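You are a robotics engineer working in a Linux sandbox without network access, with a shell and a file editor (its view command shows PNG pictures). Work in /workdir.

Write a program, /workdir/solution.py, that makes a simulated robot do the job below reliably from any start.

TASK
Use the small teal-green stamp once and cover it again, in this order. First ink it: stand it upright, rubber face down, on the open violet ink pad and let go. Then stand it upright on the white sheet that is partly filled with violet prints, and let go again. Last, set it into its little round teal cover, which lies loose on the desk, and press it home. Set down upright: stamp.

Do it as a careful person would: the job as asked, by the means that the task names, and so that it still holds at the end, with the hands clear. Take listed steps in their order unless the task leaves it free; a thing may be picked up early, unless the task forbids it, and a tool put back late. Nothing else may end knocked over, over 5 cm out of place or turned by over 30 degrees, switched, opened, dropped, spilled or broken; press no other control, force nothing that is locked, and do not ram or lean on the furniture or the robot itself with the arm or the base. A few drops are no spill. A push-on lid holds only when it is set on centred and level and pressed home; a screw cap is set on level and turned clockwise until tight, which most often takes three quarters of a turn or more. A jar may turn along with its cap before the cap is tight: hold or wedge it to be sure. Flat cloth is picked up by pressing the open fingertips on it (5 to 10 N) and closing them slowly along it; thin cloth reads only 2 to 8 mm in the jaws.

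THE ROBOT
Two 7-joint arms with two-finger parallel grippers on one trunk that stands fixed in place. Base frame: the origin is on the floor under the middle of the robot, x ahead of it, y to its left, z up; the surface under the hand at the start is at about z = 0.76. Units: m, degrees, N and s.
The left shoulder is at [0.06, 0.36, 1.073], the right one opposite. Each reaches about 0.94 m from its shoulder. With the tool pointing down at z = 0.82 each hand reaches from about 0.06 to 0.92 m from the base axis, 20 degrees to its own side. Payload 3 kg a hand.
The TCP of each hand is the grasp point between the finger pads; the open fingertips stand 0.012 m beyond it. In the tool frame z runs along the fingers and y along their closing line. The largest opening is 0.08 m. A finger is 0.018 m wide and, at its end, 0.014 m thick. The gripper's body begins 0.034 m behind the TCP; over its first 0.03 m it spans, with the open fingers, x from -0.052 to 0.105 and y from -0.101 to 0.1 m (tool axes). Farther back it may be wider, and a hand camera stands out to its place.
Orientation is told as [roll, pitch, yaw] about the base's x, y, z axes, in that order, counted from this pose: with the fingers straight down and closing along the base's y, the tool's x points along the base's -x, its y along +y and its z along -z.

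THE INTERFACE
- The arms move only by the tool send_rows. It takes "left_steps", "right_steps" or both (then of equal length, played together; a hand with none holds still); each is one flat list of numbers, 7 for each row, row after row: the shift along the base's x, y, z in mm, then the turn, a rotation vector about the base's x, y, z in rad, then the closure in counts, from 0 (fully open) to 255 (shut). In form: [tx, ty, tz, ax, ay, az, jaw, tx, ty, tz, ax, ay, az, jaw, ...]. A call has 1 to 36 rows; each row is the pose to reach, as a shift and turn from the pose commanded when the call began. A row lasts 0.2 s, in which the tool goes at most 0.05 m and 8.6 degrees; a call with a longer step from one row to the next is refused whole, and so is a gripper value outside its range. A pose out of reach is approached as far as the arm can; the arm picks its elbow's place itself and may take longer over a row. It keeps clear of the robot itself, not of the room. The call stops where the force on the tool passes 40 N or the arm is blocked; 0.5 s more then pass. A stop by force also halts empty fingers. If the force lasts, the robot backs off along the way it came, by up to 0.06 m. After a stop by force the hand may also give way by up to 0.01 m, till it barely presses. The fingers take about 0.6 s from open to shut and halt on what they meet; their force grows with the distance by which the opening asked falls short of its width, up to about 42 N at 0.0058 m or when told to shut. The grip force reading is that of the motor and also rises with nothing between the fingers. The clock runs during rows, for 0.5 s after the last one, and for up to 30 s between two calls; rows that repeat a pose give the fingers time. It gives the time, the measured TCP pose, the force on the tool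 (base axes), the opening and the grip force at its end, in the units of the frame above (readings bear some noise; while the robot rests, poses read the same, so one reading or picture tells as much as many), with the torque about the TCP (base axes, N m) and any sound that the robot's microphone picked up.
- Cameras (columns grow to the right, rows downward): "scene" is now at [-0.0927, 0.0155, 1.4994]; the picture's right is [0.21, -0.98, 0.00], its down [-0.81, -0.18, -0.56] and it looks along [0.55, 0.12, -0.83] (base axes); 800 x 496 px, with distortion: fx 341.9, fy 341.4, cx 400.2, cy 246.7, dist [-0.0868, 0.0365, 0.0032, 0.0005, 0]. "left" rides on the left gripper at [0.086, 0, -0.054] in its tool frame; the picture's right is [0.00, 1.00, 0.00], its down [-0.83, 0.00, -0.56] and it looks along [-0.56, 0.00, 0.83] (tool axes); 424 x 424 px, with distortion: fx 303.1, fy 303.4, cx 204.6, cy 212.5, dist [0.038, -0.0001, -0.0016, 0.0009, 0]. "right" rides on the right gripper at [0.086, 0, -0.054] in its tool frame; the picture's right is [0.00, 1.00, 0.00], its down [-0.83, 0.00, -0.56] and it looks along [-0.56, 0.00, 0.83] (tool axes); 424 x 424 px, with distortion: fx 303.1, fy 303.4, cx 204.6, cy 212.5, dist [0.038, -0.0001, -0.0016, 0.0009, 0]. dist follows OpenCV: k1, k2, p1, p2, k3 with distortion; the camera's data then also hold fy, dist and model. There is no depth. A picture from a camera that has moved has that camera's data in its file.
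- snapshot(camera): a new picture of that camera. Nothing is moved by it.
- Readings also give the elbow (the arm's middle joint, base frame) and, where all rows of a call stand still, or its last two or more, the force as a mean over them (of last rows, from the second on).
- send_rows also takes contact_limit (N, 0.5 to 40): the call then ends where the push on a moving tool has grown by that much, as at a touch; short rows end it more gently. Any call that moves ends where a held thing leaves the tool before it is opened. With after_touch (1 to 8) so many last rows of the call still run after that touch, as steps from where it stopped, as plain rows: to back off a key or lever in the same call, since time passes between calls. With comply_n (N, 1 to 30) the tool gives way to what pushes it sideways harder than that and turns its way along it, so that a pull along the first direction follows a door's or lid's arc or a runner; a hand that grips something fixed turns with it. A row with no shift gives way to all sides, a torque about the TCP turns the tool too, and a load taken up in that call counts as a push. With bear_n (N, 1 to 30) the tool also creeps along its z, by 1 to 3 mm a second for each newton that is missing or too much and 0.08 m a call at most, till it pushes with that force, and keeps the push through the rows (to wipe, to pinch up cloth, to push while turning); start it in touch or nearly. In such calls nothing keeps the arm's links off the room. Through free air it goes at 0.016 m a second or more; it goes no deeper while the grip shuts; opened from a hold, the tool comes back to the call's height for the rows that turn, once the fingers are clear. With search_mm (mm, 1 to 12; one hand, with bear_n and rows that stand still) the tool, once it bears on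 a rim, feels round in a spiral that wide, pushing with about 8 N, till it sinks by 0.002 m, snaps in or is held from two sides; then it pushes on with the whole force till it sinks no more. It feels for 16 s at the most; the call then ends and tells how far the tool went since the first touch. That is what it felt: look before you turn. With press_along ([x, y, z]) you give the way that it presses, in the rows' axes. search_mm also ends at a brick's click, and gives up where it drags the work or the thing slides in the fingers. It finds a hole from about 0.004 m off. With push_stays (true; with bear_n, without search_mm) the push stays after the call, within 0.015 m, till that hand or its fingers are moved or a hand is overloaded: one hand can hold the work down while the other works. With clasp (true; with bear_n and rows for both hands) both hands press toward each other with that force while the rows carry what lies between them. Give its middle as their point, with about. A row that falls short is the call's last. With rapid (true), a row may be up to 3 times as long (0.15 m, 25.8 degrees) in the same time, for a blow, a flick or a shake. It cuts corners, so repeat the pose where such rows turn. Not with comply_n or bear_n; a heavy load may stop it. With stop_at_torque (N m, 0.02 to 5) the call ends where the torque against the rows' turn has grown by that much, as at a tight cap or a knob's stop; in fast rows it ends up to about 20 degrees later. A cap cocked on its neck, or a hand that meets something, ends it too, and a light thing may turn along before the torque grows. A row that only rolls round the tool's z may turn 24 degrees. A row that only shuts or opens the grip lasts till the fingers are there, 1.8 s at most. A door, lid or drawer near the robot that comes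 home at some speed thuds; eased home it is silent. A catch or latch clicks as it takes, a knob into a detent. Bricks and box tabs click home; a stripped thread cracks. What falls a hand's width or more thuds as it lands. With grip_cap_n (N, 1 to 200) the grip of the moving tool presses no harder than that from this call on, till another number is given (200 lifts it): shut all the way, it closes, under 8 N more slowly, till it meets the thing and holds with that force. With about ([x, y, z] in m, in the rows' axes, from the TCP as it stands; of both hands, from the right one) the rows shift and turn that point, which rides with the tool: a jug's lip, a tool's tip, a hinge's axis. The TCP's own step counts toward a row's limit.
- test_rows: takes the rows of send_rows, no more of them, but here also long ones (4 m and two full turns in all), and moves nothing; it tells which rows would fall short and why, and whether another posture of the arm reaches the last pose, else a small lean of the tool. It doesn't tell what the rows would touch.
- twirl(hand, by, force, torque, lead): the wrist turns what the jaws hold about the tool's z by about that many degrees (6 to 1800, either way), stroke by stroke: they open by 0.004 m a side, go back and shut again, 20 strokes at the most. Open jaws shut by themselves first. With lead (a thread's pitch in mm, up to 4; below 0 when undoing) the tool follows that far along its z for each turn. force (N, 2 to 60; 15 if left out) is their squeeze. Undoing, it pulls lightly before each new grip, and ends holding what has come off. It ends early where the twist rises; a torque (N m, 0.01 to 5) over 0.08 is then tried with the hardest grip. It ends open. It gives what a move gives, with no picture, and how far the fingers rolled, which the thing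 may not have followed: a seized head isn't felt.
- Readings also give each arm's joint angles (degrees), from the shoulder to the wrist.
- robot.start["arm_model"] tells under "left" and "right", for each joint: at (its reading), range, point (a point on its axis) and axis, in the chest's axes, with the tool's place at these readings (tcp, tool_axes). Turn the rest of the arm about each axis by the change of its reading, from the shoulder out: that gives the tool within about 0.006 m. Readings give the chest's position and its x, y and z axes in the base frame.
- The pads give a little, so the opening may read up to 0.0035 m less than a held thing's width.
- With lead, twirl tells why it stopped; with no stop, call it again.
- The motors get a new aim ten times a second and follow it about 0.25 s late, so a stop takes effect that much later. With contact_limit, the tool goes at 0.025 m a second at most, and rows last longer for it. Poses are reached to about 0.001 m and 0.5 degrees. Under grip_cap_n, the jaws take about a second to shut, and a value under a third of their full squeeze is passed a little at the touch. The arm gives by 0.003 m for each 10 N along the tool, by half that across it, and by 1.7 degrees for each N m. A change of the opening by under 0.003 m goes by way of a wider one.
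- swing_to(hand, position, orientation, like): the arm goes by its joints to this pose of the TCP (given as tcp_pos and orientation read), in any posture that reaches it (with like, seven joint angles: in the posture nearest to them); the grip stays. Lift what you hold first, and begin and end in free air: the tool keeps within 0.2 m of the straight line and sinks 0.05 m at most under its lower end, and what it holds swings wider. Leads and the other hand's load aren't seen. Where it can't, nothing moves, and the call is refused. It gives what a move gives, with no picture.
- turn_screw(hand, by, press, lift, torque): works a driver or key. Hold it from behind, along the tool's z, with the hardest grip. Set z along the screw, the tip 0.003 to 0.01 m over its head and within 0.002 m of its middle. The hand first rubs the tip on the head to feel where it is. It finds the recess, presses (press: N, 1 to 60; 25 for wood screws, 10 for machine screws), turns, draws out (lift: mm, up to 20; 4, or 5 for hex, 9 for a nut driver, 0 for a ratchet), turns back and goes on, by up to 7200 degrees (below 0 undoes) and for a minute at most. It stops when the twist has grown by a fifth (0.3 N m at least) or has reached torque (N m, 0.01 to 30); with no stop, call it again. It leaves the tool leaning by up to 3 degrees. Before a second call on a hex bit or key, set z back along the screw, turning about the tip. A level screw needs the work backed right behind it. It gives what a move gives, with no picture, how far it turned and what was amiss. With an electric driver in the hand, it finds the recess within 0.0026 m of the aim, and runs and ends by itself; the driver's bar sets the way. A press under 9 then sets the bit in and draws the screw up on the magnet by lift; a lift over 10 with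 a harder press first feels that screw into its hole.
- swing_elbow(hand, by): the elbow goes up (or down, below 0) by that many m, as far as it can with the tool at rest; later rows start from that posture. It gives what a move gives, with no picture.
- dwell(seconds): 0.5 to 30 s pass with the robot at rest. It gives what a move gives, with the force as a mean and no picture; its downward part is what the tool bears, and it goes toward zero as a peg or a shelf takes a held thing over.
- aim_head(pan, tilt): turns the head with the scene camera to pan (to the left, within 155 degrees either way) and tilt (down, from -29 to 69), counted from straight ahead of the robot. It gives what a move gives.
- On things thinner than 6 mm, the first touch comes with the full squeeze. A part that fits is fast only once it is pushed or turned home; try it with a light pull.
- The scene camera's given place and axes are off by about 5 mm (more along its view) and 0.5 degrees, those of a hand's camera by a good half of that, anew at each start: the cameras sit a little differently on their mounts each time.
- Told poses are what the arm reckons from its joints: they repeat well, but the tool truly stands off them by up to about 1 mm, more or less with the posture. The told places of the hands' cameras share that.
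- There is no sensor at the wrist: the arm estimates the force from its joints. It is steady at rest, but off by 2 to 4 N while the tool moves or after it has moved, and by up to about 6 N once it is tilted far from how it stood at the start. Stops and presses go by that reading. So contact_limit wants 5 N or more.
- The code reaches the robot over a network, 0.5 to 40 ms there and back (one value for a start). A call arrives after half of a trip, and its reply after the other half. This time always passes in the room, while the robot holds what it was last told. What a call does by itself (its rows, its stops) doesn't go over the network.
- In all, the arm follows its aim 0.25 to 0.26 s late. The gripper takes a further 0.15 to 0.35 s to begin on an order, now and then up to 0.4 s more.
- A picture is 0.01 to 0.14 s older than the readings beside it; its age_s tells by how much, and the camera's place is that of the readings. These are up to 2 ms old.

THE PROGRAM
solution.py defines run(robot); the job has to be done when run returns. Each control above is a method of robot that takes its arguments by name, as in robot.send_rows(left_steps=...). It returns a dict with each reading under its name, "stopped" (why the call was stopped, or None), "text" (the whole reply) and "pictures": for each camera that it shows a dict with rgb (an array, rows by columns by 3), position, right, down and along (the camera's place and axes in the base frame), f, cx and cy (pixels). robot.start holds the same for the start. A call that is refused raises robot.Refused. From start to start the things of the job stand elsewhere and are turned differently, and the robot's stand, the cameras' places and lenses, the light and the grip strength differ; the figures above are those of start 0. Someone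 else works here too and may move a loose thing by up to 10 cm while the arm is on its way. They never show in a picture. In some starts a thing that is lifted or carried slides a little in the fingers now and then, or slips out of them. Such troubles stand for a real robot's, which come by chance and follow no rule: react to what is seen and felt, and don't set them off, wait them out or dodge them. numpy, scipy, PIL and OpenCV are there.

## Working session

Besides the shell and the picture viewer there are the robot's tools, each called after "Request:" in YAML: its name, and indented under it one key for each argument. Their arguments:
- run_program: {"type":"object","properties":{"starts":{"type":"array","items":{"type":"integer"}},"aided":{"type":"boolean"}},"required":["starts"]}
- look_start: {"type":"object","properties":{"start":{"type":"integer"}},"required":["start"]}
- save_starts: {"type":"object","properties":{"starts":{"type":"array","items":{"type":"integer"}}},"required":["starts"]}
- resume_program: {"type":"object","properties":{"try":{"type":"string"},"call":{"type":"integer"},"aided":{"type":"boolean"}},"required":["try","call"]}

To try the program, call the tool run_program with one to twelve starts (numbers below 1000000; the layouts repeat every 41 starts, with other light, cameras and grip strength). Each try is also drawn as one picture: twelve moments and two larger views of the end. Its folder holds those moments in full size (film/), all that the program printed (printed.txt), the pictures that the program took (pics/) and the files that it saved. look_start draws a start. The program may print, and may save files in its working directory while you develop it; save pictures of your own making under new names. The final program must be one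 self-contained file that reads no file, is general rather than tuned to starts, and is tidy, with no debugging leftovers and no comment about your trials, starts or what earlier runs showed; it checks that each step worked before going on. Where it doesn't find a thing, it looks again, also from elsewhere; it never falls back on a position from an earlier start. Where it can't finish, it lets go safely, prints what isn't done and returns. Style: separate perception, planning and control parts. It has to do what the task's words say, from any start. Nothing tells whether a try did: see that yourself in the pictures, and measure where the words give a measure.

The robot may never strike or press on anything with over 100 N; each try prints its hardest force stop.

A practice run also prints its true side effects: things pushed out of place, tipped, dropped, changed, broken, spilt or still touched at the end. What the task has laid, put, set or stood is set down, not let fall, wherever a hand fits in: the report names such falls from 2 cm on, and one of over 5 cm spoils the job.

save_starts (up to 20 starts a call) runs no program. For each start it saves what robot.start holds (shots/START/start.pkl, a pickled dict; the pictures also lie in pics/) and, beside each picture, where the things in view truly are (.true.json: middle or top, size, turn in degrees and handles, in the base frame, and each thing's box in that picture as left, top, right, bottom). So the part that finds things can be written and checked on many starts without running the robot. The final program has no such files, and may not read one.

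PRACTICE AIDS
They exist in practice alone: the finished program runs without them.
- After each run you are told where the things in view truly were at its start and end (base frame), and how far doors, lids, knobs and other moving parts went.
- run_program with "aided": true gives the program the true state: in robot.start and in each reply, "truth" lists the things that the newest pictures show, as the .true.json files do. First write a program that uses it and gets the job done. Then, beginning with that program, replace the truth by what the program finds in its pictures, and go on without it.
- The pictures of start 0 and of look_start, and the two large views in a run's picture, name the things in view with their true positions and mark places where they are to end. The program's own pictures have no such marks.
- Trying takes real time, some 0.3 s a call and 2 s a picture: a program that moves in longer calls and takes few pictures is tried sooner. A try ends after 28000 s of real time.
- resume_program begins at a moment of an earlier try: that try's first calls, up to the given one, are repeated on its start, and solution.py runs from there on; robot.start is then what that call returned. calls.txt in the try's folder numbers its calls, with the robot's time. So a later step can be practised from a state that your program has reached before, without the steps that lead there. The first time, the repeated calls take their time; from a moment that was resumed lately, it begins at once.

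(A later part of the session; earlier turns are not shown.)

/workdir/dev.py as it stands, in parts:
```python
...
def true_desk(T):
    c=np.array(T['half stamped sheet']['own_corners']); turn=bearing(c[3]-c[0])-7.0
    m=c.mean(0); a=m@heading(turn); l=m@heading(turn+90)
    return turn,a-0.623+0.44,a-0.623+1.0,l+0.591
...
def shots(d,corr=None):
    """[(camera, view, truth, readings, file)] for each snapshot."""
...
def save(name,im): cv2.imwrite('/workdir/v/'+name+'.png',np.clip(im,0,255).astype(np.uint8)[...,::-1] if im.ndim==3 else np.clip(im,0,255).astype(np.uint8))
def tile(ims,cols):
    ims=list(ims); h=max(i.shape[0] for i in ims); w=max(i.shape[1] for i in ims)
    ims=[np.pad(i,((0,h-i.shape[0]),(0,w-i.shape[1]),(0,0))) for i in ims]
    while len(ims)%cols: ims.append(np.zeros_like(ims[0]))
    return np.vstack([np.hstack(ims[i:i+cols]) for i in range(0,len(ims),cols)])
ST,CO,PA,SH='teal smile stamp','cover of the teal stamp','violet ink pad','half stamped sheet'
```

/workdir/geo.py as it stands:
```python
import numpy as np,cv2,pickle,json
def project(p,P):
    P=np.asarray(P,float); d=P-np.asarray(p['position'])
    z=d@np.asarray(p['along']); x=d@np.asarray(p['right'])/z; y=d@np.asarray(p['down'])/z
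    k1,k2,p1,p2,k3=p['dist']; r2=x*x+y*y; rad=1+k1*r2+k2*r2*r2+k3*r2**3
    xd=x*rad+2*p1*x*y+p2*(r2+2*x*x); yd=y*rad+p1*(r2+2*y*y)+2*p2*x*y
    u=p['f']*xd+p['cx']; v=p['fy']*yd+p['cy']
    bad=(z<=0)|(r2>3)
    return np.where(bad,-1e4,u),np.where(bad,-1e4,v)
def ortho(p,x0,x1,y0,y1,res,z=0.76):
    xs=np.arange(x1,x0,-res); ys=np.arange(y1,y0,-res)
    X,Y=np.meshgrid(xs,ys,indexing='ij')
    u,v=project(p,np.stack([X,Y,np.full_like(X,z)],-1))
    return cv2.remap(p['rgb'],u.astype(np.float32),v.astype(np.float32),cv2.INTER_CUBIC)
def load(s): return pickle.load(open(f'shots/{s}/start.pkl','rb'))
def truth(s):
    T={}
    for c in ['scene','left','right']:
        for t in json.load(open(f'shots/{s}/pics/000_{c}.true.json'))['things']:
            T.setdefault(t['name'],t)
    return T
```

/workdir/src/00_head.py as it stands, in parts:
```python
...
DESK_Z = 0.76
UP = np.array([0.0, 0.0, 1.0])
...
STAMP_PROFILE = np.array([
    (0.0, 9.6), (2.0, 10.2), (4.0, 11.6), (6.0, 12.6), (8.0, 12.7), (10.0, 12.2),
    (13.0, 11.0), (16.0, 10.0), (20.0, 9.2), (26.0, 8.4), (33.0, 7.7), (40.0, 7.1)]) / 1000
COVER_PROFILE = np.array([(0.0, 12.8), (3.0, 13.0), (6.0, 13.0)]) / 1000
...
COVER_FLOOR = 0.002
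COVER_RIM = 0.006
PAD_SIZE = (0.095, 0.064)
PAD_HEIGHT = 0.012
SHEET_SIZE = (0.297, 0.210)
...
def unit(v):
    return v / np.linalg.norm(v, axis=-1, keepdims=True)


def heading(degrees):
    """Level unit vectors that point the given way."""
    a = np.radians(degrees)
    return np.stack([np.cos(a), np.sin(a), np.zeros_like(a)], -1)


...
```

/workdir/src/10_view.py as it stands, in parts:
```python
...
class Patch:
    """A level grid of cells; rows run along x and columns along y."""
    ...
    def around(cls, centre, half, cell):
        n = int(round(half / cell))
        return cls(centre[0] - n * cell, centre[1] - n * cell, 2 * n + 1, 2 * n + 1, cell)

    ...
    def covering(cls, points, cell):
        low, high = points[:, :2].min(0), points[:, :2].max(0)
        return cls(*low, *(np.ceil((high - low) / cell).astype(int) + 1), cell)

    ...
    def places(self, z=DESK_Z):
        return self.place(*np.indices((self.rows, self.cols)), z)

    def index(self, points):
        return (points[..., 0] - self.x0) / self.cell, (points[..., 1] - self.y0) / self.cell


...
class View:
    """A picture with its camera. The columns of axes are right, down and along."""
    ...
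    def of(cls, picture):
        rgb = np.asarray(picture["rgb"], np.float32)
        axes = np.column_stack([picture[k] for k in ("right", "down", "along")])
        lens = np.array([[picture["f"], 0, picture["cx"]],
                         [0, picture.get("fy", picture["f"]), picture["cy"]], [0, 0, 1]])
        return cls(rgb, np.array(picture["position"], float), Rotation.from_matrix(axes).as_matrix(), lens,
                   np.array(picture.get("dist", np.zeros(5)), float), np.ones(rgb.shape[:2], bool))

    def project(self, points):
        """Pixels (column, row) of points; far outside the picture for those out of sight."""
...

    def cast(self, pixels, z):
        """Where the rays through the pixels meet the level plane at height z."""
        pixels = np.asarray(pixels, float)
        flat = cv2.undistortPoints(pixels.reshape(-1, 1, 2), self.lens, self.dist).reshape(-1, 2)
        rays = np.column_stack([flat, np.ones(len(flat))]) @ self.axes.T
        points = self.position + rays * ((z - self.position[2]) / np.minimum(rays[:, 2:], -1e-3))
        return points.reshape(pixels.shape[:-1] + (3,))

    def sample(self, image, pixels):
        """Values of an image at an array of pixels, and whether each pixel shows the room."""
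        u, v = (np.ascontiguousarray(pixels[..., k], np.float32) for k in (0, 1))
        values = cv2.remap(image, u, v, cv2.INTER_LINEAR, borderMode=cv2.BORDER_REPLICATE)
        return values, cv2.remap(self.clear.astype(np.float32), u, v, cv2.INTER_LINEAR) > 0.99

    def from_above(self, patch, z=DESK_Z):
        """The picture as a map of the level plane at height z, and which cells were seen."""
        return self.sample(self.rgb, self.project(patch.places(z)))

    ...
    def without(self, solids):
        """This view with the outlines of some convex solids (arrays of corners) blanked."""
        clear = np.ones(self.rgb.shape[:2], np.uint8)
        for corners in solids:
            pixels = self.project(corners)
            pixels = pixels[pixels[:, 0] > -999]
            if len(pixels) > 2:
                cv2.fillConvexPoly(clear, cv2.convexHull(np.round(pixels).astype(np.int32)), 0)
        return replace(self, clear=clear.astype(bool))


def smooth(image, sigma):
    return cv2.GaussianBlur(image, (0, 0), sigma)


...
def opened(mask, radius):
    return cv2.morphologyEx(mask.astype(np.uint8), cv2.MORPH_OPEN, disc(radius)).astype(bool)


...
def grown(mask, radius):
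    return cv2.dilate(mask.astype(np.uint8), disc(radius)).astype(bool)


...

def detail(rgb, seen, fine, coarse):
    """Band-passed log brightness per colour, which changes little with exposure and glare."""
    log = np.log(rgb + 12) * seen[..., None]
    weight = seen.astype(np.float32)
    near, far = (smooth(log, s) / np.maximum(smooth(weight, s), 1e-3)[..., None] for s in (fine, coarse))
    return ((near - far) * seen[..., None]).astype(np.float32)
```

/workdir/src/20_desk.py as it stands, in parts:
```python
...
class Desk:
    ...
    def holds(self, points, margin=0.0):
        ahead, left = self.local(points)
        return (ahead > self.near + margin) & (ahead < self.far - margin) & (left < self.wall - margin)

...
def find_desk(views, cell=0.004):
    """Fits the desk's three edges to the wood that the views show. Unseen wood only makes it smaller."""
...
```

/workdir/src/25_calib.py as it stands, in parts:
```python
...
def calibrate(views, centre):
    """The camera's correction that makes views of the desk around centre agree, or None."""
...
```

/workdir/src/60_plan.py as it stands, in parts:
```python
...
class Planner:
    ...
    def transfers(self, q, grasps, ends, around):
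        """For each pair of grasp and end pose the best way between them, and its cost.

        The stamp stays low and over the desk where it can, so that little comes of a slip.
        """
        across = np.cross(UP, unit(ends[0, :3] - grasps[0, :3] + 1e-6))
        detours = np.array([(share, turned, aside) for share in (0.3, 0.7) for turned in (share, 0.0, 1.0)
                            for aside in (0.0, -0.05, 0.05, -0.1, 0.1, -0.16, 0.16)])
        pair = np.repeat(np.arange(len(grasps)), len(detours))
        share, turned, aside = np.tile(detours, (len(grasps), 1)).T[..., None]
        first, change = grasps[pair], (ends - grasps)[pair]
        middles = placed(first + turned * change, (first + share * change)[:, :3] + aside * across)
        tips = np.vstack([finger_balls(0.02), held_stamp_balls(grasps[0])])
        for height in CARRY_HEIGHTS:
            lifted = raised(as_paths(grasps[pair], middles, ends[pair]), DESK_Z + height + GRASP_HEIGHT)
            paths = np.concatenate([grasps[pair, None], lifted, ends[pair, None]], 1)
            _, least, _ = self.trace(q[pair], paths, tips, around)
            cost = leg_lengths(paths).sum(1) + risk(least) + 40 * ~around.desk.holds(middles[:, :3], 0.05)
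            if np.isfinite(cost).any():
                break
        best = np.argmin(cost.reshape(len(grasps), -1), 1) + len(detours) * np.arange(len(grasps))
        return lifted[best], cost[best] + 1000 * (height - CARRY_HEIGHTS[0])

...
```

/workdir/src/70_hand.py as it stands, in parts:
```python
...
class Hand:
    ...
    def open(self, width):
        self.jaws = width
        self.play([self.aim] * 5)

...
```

View /workdir/v/a.png

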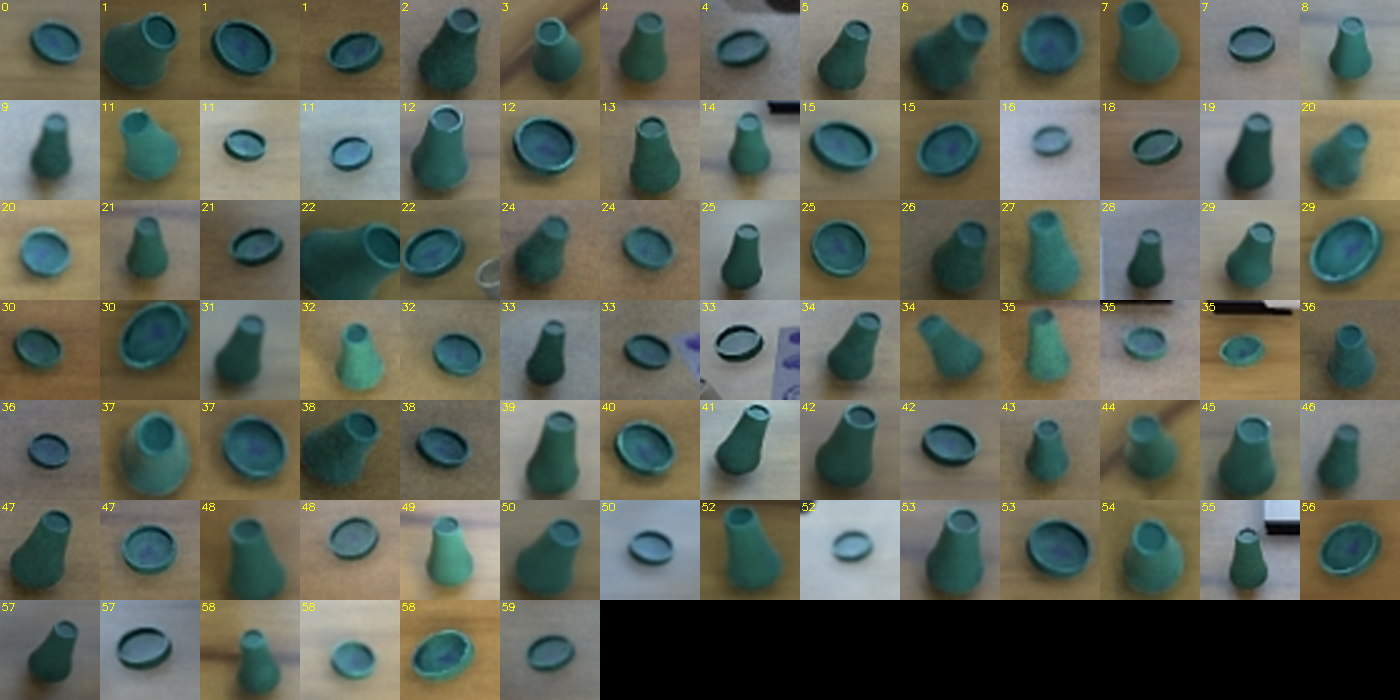

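```bash
cd /workdir && python3 - <<'E'
s=open('src/10_view.py').read()
s=s.replace('''        clear = np.ones(self.rgb.shape[:2], np.uint8)
        for corners in solids:
            pixels = self.project(corners)''','''        clear = self.clear.astype(np.uint8)
        for corners in solids:
            pixels = self.project(corners).reshape(-1, 2)''')
s=s.replace('''    def cast(self, pixels, z):
        """Where the rays through the pixels meet the level plane at height z."""
        pixels = np.asarray(pixels, float)
        flat = cv2.undistortPoints(pixels.reshape(-1, 1, 2), self.lens, self.dist).reshape(-1, 2)
        rays = np.column_stack([flat, np.ones(len(flat))]) @ self.axes.T
        points = self.position + rays * ((z - self.position[2]) / np.minimum(rays[:, 2:], -1e-3))
        return points.reshape(pixels.shape[:-1] + (3,))
''','''    def rays(self, pixels):
        """The rays through the pixels, each as long as takes it one metre down."""
        pixels = np.asarray(pixels, float)
        flat = cv2.undistortPoints(pixels.reshape(-1, 1, 2), self.lens, self.dist).reshape(-1, 2)
        rays = np.column_stack([flat, np.ones(len(flat))]) @ self.axes.T
        return (rays / np.maximum(-rays[:, 2:], 1e-3)).reshape(pixels.shape[:-1] + (3,))

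    def cast(self, pixels, z):
        """Where the rays through the pixels meet the level plane at height z."""
        return self.position + self.rays(pixels) * (self.position[2] - z)
''')
s=s.replace('''def detail(''','''def tints(rgb):
    """Log ratios of green to red and of blue to green; very dark pixels come out grey."""
    red, green, blue = np.moveaxis(np.log(rgb + 5), -1, 0)
    return green - red, blue - green


def detail(''')
open('src/10_view.py','w').write(s)
s=open('src/20_desk.py').read()
s+='''def raised_points(view, other):
    """Points of a view that match the other view far better well above the desk than on it."""
    levels = np.arange(-0.02, 0.076, 0.005)
    rays = view.rays(np.stack(np.indices(view.clear.shape)[::-1], -1))
    own, their = (detail(v.rgb, v.clear, 0.9, 6.0) for v in (view, other))
    costs, seen = [], ~grown(~view.clear, 4)
    for level in levels:
        marks, shown = other.sample(their, other.project(view.position + rays * (view.position[2] - DESK_Z - level)))
        costs.append(smooth(((marks - own) ** 2).mean(-1), 2.0))
        seen &= ~grown(~shown, 4)
    costs = np.array(costs)
    flat, best = costs[levels < 0.016].min(0), costs.min(0)
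    texture = smooth((own ** 2).mean(-1), 2.0)
    sure = opened(seen & (best < 0.4 * flat) & (best < 0.3 * texture) & (flat - best > 0.002), 1)
    return view.position + rays[sure] * (view.position[2] - DESK_Z - levels[costs.argmin(0)[sure]])[:, None]


def tall_things(views, desk, patch):
    """A map of the heights of what stands tall on the desk, from a row of overlapping views."""
    heights, votes = np.zeros((2, patch.rows, patch.cols))
    for view, other in [*zip(views, views[1:]), *zip(views[1:], views)]:
        points = raised_points(view, other)
        points = points[desk.holds(points, 0.02)]
        row, col = np.round(patch.index(points)).astype(int)
        inside = (row >= 0) & (row < patch.rows) & (col >= 0) & (col < patch.cols)
        found = np.zeros_like(heights)
        np.maximum.at(found, (row[inside], col[inside]), points[inside, 2] - DESK_Z)
        heights = np.maximum(heights, found)
        votes += grown(found > 0, 1)
    return np.where(votes >= 2, heights, 0.0)


'''
open('src/20_desk.py','w').write(s)
E
cat > src/30_teal.py <<'E'
# ----------------------------------------------------------------------------
# Perception: the stamp and its cover, by their outlines
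# ----------------------------------------------------------------------------
def across(axis):
    """Two unit vectors at right angles to an axis; for a leaning axis the first is level."""
    first = unit(np.cross(UP, axis)) if abs(axis[2]) < 0.9 else unit(np.cross(axis, [1.0, 0.0, 0.0]))
    return first, np.cross(axis, first)


def surface_of(profile):
    """Rings of points on a body of revolution about z."""
    heights = np.union1d(profile[:, 0], np.arange(0, profile[-1, 0], 0.0015))
    radii = np.interp(heights, *profile.T)
    return radii[:, None, None] * heading(np.arange(0.0, 360.0, 4.0)) + heights[:, None, None] * UP


STAMP, COVER, COVERED_STAMP = (surface_of(p) for p in (STAMP_PROFILE, COVER_PROFILE, COVERED_PROFILE))


@dataclass(frozen=True)
class Piece:
    """A round teal thing: its shape, the middle of its foot, its axis, and how well a picture bore it out."""
    shape: np.ndarray
    foot: np.ndarray
    axis: np.ndarray
    support: float = 0.0

    @property
    def middle(self):
        return self.foot + self.axis * self.shape[-1, 0, 2] / 2

    @property
    def tilt(self):
        return np.degrees(np.arccos(np.clip(self.axis[2], -1, 1)))

    @property
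    def frame(self):
        return np.array([*across(self.axis), self.axis])

    @property
    def surface(self):
        return self.foot + self.shape @ self.frame

    def moved(self, turn, shift):
        return replace(self, foot=turn @ self.foot + shift, axis=turn @ self.axis)

    def silhouette(self, view):
        mask = np.zeros(view.clear.shape, np.uint8)
        rings = np.round(16 * view.project(self.surface[:, ::2])).astype(np.int32)
        if rings.min() > -15000:
            for lower, upper in zip(rings, rings[1:]):
                cv2.fillConvexPoly(mask, cv2.convexHull(np.vstack([lower, upper])), 1, shift=4)
        return mask.astype(bool)


def outline(view, piece):
    """Points of the piece's shape that lie on its outline in a view, with the outward directions there."""
    mask = piece.silhouette(view).astype(np.uint8)
    borders, _ = cv2.findContours(mask, cv2.RETR_EXTERNAL, cv2.CHAIN_APPROX_NONE)
    if not borders or len(borders[0]) < 12:
        return np.zeros((0, 3)), np.zeros((0, 2))
    border = borders[0][::1 + len(borders[0]) // 130, 0]
    down, right = np.gradient(smooth(mask.astype(np.float32), 2.0))
    normals = -unit(np.column_stack([g[border[:, 1], border[:, 0]] for g in (right, down)]) + 1e-9)
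    pixels = view.project(piece.surface).reshape(-1, 2)
    out, along = (n @ pixels.T - (n * border).sum(1, keepdims=True) for n in (normals, normals[:, ::-1] * [-1, 1]))
    chosen = np.argmax(np.where((np.abs(along) < 2) & (out < 3), out, -np.inf), 1)
    return piece.shape.reshape(-1, 3)[chosen], normals


def teal_edges(view, signal, pixels, normals, reach):
    """Where teal ends along lines through the pixels, how sharply, and whether each line was in sight."""
    steps = np.arange(-reach - 1, reach + 1.01, 0.25)
    values, seen = view.sample(signal, pixels[:, None] + steps[:, None] * normals[:, None])
    falls = np.where(seen[:, :-4] & seen[:, 4:], values[:, :-4] - values[:, 4:], 0)
    steps = steps[2:-2]
    best = np.argmax(falls * (1 - 0.3 * (steps / reach) ** 2), 1)
    strength = falls[np.arange(len(best)), best]
    peak = np.maximum(falls - 0.6 * strength[:, None], 0) * (np.abs(steps - steps[best, None]) < 2.1)
    found = (peak * steps).sum(1) / np.maximum(peak.sum(1), 1e-6)
    return pixels + found[:, None] * normals, strength, seen[:, np.abs(np.arange(seen.shape[1]) - 4 * reach - 4) < 9].all(1)


def fit_outline(view, guess, doubt, reach=0.005):
    """Moves a piece till its outline lies on the picture's edges.

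    Doubt tells how far it may shift along its own three axes and lean (rad) toward the first two.
    """
    signal = smooth(view.rgb[..., 1] - 1.15 * view.rgb[..., 0], 0.8)
    scale = view.lens[0, 0] / np.linalg.norm(guess.middle - view.position)
    frame, half, doubt = guess.frame, guess.shape[-1, 0, 2] / 2, np.array(doubt)

    def posed(x):
        shift, lean = np.split(x * doubt, [3])
        axis = unit(np.append(lean, 1.0) @ frame)
        return replace(guess, foot=guess.middle + shift @ frame - half * axis, axis=axis)

    def misses(x):
        piece = posed(x)
        return ((view.project(piece.foot + points @ piece.frame) - edges) * normals).sum(1)

    x = np.zeros(5)
    for width in np.maximum(np.round(scale * reach * np.array([1.0, 0.6, 0.3, 0.0])), 2):
        piece = posed(x)
        points, normals = outline(view, piece)
        if not len(points):
            return replace(guess, support=0.0)
        edges, strength, seen = teal_edges(view, signal, view.project(piece.foot + points @ piece.frame), normals, width)
        good = seen & (strength > max(2.0, 0.2 * np.percentile(strength, 75)))
        if good.sum() < 10 or seen.mean() < 0.3:
            return replace(guess, support=0.0)
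        points, normals, edges = points[good], normals[good], edges[good]
        x = least_squares(lambda x: np.append(misses(x) / (0.3 * width), x), x, loss="cauchy", xtol=1e-4).x
    return replace(posed(x), support=(np.abs(misses(x)) < max(0.6, 0.0004 * scale)).sum() / seen.sum())


def teal_mask(view):
    greener, bluer = tints(smooth(view.rgb, 0.8))
    return view.clear & (greener > 0.22) & (greener - bluer > 0.17) & (bluer > -0.4)


E
python3 - <<'E'
s=open('/workdir/src/00_head.py').read()
s=s.replace("COVER_RIM = 0.006\n","COVER_RIM = 0.006\nCOVERED_PROFILE = np.vstack([COVER_PROFILE, STAMP_PROFILE[STAMP_PROFILE[:, 0] > 0.0045] + (COVER_FLOOR, 0)])\n")
open('/workdir/src/00_head.py','w').write(s)
s=open('/workdir/src/60_plan.py').read()
s=s.replace("across = np.cross(UP,","sideways = np.cross(UP,").replace("aside * across","aside * sideways")
open('/workdir/src/60_plan.py','w').write(s)
E
cat >> dev.py <<'E'
def calibrated(d):
    S=[s for s in shots(d) if s[0]=='left']; c=np.array(S[5][2][SH]['centre'])
    x=calibrate([s[1] for s in S[3:9]],c)
    return shots(d,{'left':x})
def draw(view,pieces,size=240,half=None):
    p=pieces[0]; c=view.project(p.middle); half=half or int(0.034*303/np.linalg.norm(p.middle-view.position)); k=size/(2*half)
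    M=np.array([[-k,0,size/2+k*c[0]],[0,-k,size/2+k*c[1]]])
    im=view.rgb*1.4; im[~view.clear]*=[1,.6,.6]
    im=cv2.warpAffine(im,M,(size,size),flags=cv2.INTER_CUBIC)
    for p,col in zip(pieces,[(255,255,0),(255,0,255),(255,255,255)]):
        pts,n=outline(view,p)
        for u in view.project(p.foot+pts@p.frame)@M[:,:2].T+M[:,2]: cv2.circle(im,(int(round(u[0])),int(round(u[1]))),0,col,-1)
    return im
def label(im,t):
    for i,l in enumerate(t.split('\n')): cv2.putText(im,l,(2,11+12*i),0,.38,(255,255,255))
    return im
E
cat > t8.py <<'E'
from dev import *
import time
ims=[];maps=[]
for d in sorted(glob.glob('runs/010_*')):
    S=[s for s in calibrated(d) if s[0]=='left']; T=S[-1][2]
    V=[s[1] for s in S[:5]]; desk=find_desk(V); print(desk,np.round(true_desk(T),3))
    P=Patch.covering(desk.corners(0.9),0.004); t=time.time(); H=tall_things(V,desk,P); print(time.time()-t)
    lab,n=ndimage.label(grown(H>0,2))
    for i in range(1,n+1): m=(lab==i)&(H>0); print('   tall',P.places()[m].mean(0)[:2],m.sum(),H[m].max().round(3),np.median(H[m]).round(3))
    for n,sh in ((ST,STAMP),(CO,COVER)):
        tr=np.array([*T[n]['centre'][:2],0.76])
        for s in S:
            v=s[1]; p=v.project(tr)
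            if 15<p[0]<410 and 15<p[1]<410:
                t=time.time(); f=fit_outline(v,Piece(sh,tr+[.002,-.002,0],UP),(.01,.01,0,0,0))
                dist=np.linalg.norm(tr-v.position)
                print(d,n[:5],'%.2f'%dist,((f.foot-tr)*1000).round(1),'%.2f'%f.support,'%.2fs'%(time.time()-t))
                if dist<0.22: ims.append(draw(v,[f],300))
save('a',tile(ims,4))
E
python3 t8.py
```

```text
Desk(turn=0.0, near=np.float64(0.44400000000000006), far=np.float64(0.9960000000000001), wall=np.float64(0.39599999999999996)) [-0.042  0.441  1.001  0.4  ]
1.806497573852539
   tall [ 0.65  -0.063] 53 0.05 0.04
   tall [0.8   0.073] 52 0.05 0.04
   tall [ 0.888 -0.172] 14 0.075 0.068
   tall [ 0.898 -0.247] 13 0.075 0.065
   tall [ 0.973 -0.171] 3 0.055 0.05
runs/010_start0 teal  0.47 [-0.4  0.2  0. ] 1.00 0.02s
runs/010_start0 teal  0.45 [-0.5  0.   0. ] 1.00 0.02s
runs/010_start0 teal  0.46 [-0.1 -0.1  0. ] 0.93 0.02s
runs/010_start0 teal  0.46 [-0.2 -0.2  0. ] 0.91 0.02s
runs/010_start0 teal  0.22 [-0.4 -0.1  0. ] 0.96 0.02s
runs/010_start0 cover 0.47 [0.5 0.1 0. ] 0.76 0.02s
runs/010_start0 cover 0.43 [0.2 0.5 0. ] 0.98 0.02s
runs/010_start0 cover 0.39 [0.6 0.2 0. ] 1.00 0.02s
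runs/010_start0 cover 0.39 [ 0.2 -0.4  0. ] 1.00 0.01s
runs/010_start0 cover 0.28 [ 0.2 -0.3  0. ] 0.84 0.02s
runs/010_start0 cover 0.20 [ 0.4 -0.6  0. ] 0.63 0.02s
Desk(turn=0.0, near=np.float64(0.44400000000000006), far=np.float64(1.0), wall=np.float64(0.448)) [-0.042  0.441  1.001  0.45 ]
1.8142457008361816
   tall [0.591 0.332] 22 0.045 0.04
   tall [ 0.652 -0.013] 31 0.055 0.045
   tall [ 0.977 -0.1  ] 6 0.07 0.065
   tall [ 0.978 -0.204] 2 0.055 0.047
   tall [ 0.978 -0.049] 7 0.075 0.07
runs/010_start17 teal  0.42 [0.4 0.4 0. ] 0.95 0.02s
runs/010_start17 teal  0.44 [ 1.2 -0.1  0. ] 0.97 0.02s
runs/010_start17 teal  0.44 [1.3 0.2 0. ] 0.95 0.02s
runs/010_start17 teal  0.22 [-0.1  0.9  0. ] 0.92 0.02s
runs/010_start17 cover 0.43 [0.  0.7 0. ] 0.93 0.02s
runs/010_start17 cover 0.41 [0.9 0.6 0. ] 1.00 0.02s
runs/010_start17 cover 0.39 [1.  0.4 0. ] 1.00 0.02s
runs/010_start17 cover 0.41 [1.2 0.5 0. ] 1.00 0.02s
runs/010_start17 cover 0.26 [0.1 0.3 0. ] 0.73 0.02s
runs/010_start17 cover 0.20 [0.3 0.7 0. ] 0.91 0.02s
runs/010_start17 cover 0.30 [ 2. -2.  0.] 0.00 0.00s
Desk(turn=0.0, near=np.float64(0.496), far=np.float64(1.044), wall=np.float64(0.444)) [-0.042  0.491  1.051  0.45 ]
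1.9048731327056885
   tall [0.624 0.191] 22 0.045 0.04
   tall [ 0.698 -0.012] 38 0.075 0.045
   tall [0.858 0.25 ] 4 0.075 0.075
   tall [ 0.929 -0.099] 32 0.075 0.075
   tall [ 1.016 -0.004] 56 0.075 0.07
   tall [1.017 0.084] 37 0.075 0.075
   tall [ 1.02  -0.108] 15 0.07 0.07
   tall [ 1.02  -0.222] 2 0.06 0.053
runs/010_start26 teal  0.42 [ 0.3 -0.1  0. ] 1.00 0.02s
runs/010_start26 teal  0.39 [ 0.2 -0.4  0. ] 1.00 0.02s
runs/010_start26 teal  0.40 [ 0.1 -1.1  0. ] 0.94 0.02s
runs/010_start26 teal  0.22 [-0.5 -0.6  0. ] 0.90 0.02s
runs/010_start26 cover 0.59 [ 2. -2.  0.] 0.00 0.00s
runs/010_start26 cover 0.54 [-0.3 -2.4  0. ] 0.54 0.03s
runs/010_start26 cover 0.50 [-0.3 -2.   0. ] 0.65 0.03s
runs/010_start26 cover 0.49 [-0.5 -1.6  0. ] 0.68 0.03s
runs/010_start26 cover 0.39 [-0.5 -1.5  0. ] 0.64 0.02s
Desk(turn=45.0, near=np.float64(0.49497474683058323), far=np.float64(1.0436896090313441), wall=np.float64(0.4468914857098981)) [45.125  0.49   1.05   0.449]
1.9260237216949463
   tall [0.216 0.701] 34 0.05 0.04
   tall [0.226 0.522] 5 0.075 0.075
   tall [0.323 0.664] 3 0.07 0.065
   tall [0.506 0.492] 43 0.07 0.04
   tall [0.564 0.843] 16 0.075 0.075
runs/010_start3 teal  0.42 [ 0.4 -0.1  0. ] 1.00 0.02s
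runs/010_start3 teal  0.45 [ 0.5 -0.   0. ] 1.00 0.02s
runs/010_start3 teal  0.49 [0.7 0.2 0. ] 0.94 0.03s
runs/010_start3 teal  0.22 [-0.1 -1.   0. ] 1.00 0.02s
runs/010_start3 cover 0.54 [0.4 0.6 0. ] 0.91 0.02s
runs/010_start3 cover 0.51 [0.3 0.7 0. ] 1.00 0.02s
runs/010_start3 cover 0.49 [-0.3  1.   0. ] 1.00 0.02s
runs/010_start3 cover 0.49 [-0.3  0.5  0. ] 0.96 0.02s
runs/010_start3 cover 0.28 [-0.5  0.7  0. ] 0.89 0.02s
runs/010_start3 cover 0.20 [-0.3  1.2  0. ] 0.97 0.02s
```

View /workdir/v/a.png

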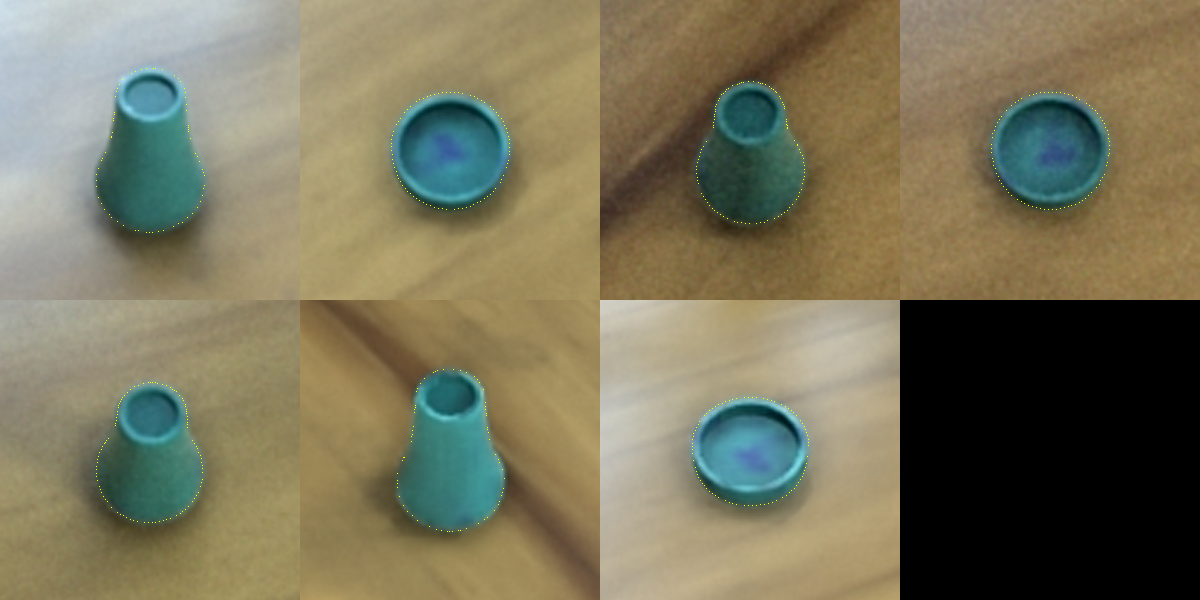

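```bash
cd /workdir && cat > t7.py <<'E'
from dev import *
tiles=[];pad=[];paper=[];ink=[];t2=[]
for s in range(60):
    d=load(s);T=truth(s)
    for c in ('left','right'):
        v=View.of(d['pictures'][c]); v.clear[300:]=False
        rgb,seen=v.from_above(Patch.around(T[PA]['centre'],0.07,0.0015),0.772)
        if seen[30:64,30:64].all():
            g,b=tints(np.median(rgb[35:59,35:59].reshape(-1,3),0)); pad.append((g,b))
            t=(rgb*seen[...,None]).copy(); label(t,str(s)); tiles.append(t)
        P=Patch.around(T[SH]['centre'],0.18,0.002); rgb,seen=v.from_above(P)
        if seen[70:110,70:110].all():
            g,b=tints(rgb[70:110,70:110]); br=rgb[70:110,70:110,1]; m=br>np.percentile(br,70); k=br<np.percentile(br,15)
            paper.append((np.median(g[m]),np.median(b[m]),np.median(br[m]))); ink.append((np.median(g[k])-paper[-1][0],np.median(b[k])-paper[-1][1],np.median(br[k])/np.median(br[m])))
            t2.append(label((rgb*seen[...,None]).copy(),str(s)))
for a in (pad,paper,ink): print(len(a),np.percentile(a,[0,5,50,95,100],axis=0).T)
A=tile(tiles,15);B=tile(t2[::2][:24],8)
save('a',tile([A,B],1))
E
python3 t7.py
```

```text
51 [[0.03  0.074 0.123 0.177 0.235]
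 [0.573 0.661 0.792 0.946 0.979]]
55 [[  0.014   0.06    0.123   0.19    0.222]
 [  0.097   0.131   0.185   0.22    0.258]
 [119.86  133.883 159.915 199.81  216.875]]
55 [[0.033 0.036 0.051 0.07  0.08 ]
 [0.141 0.146 0.185 0.227 0.232]
 [0.618 0.631 0.672 0.739 0.747]]
```

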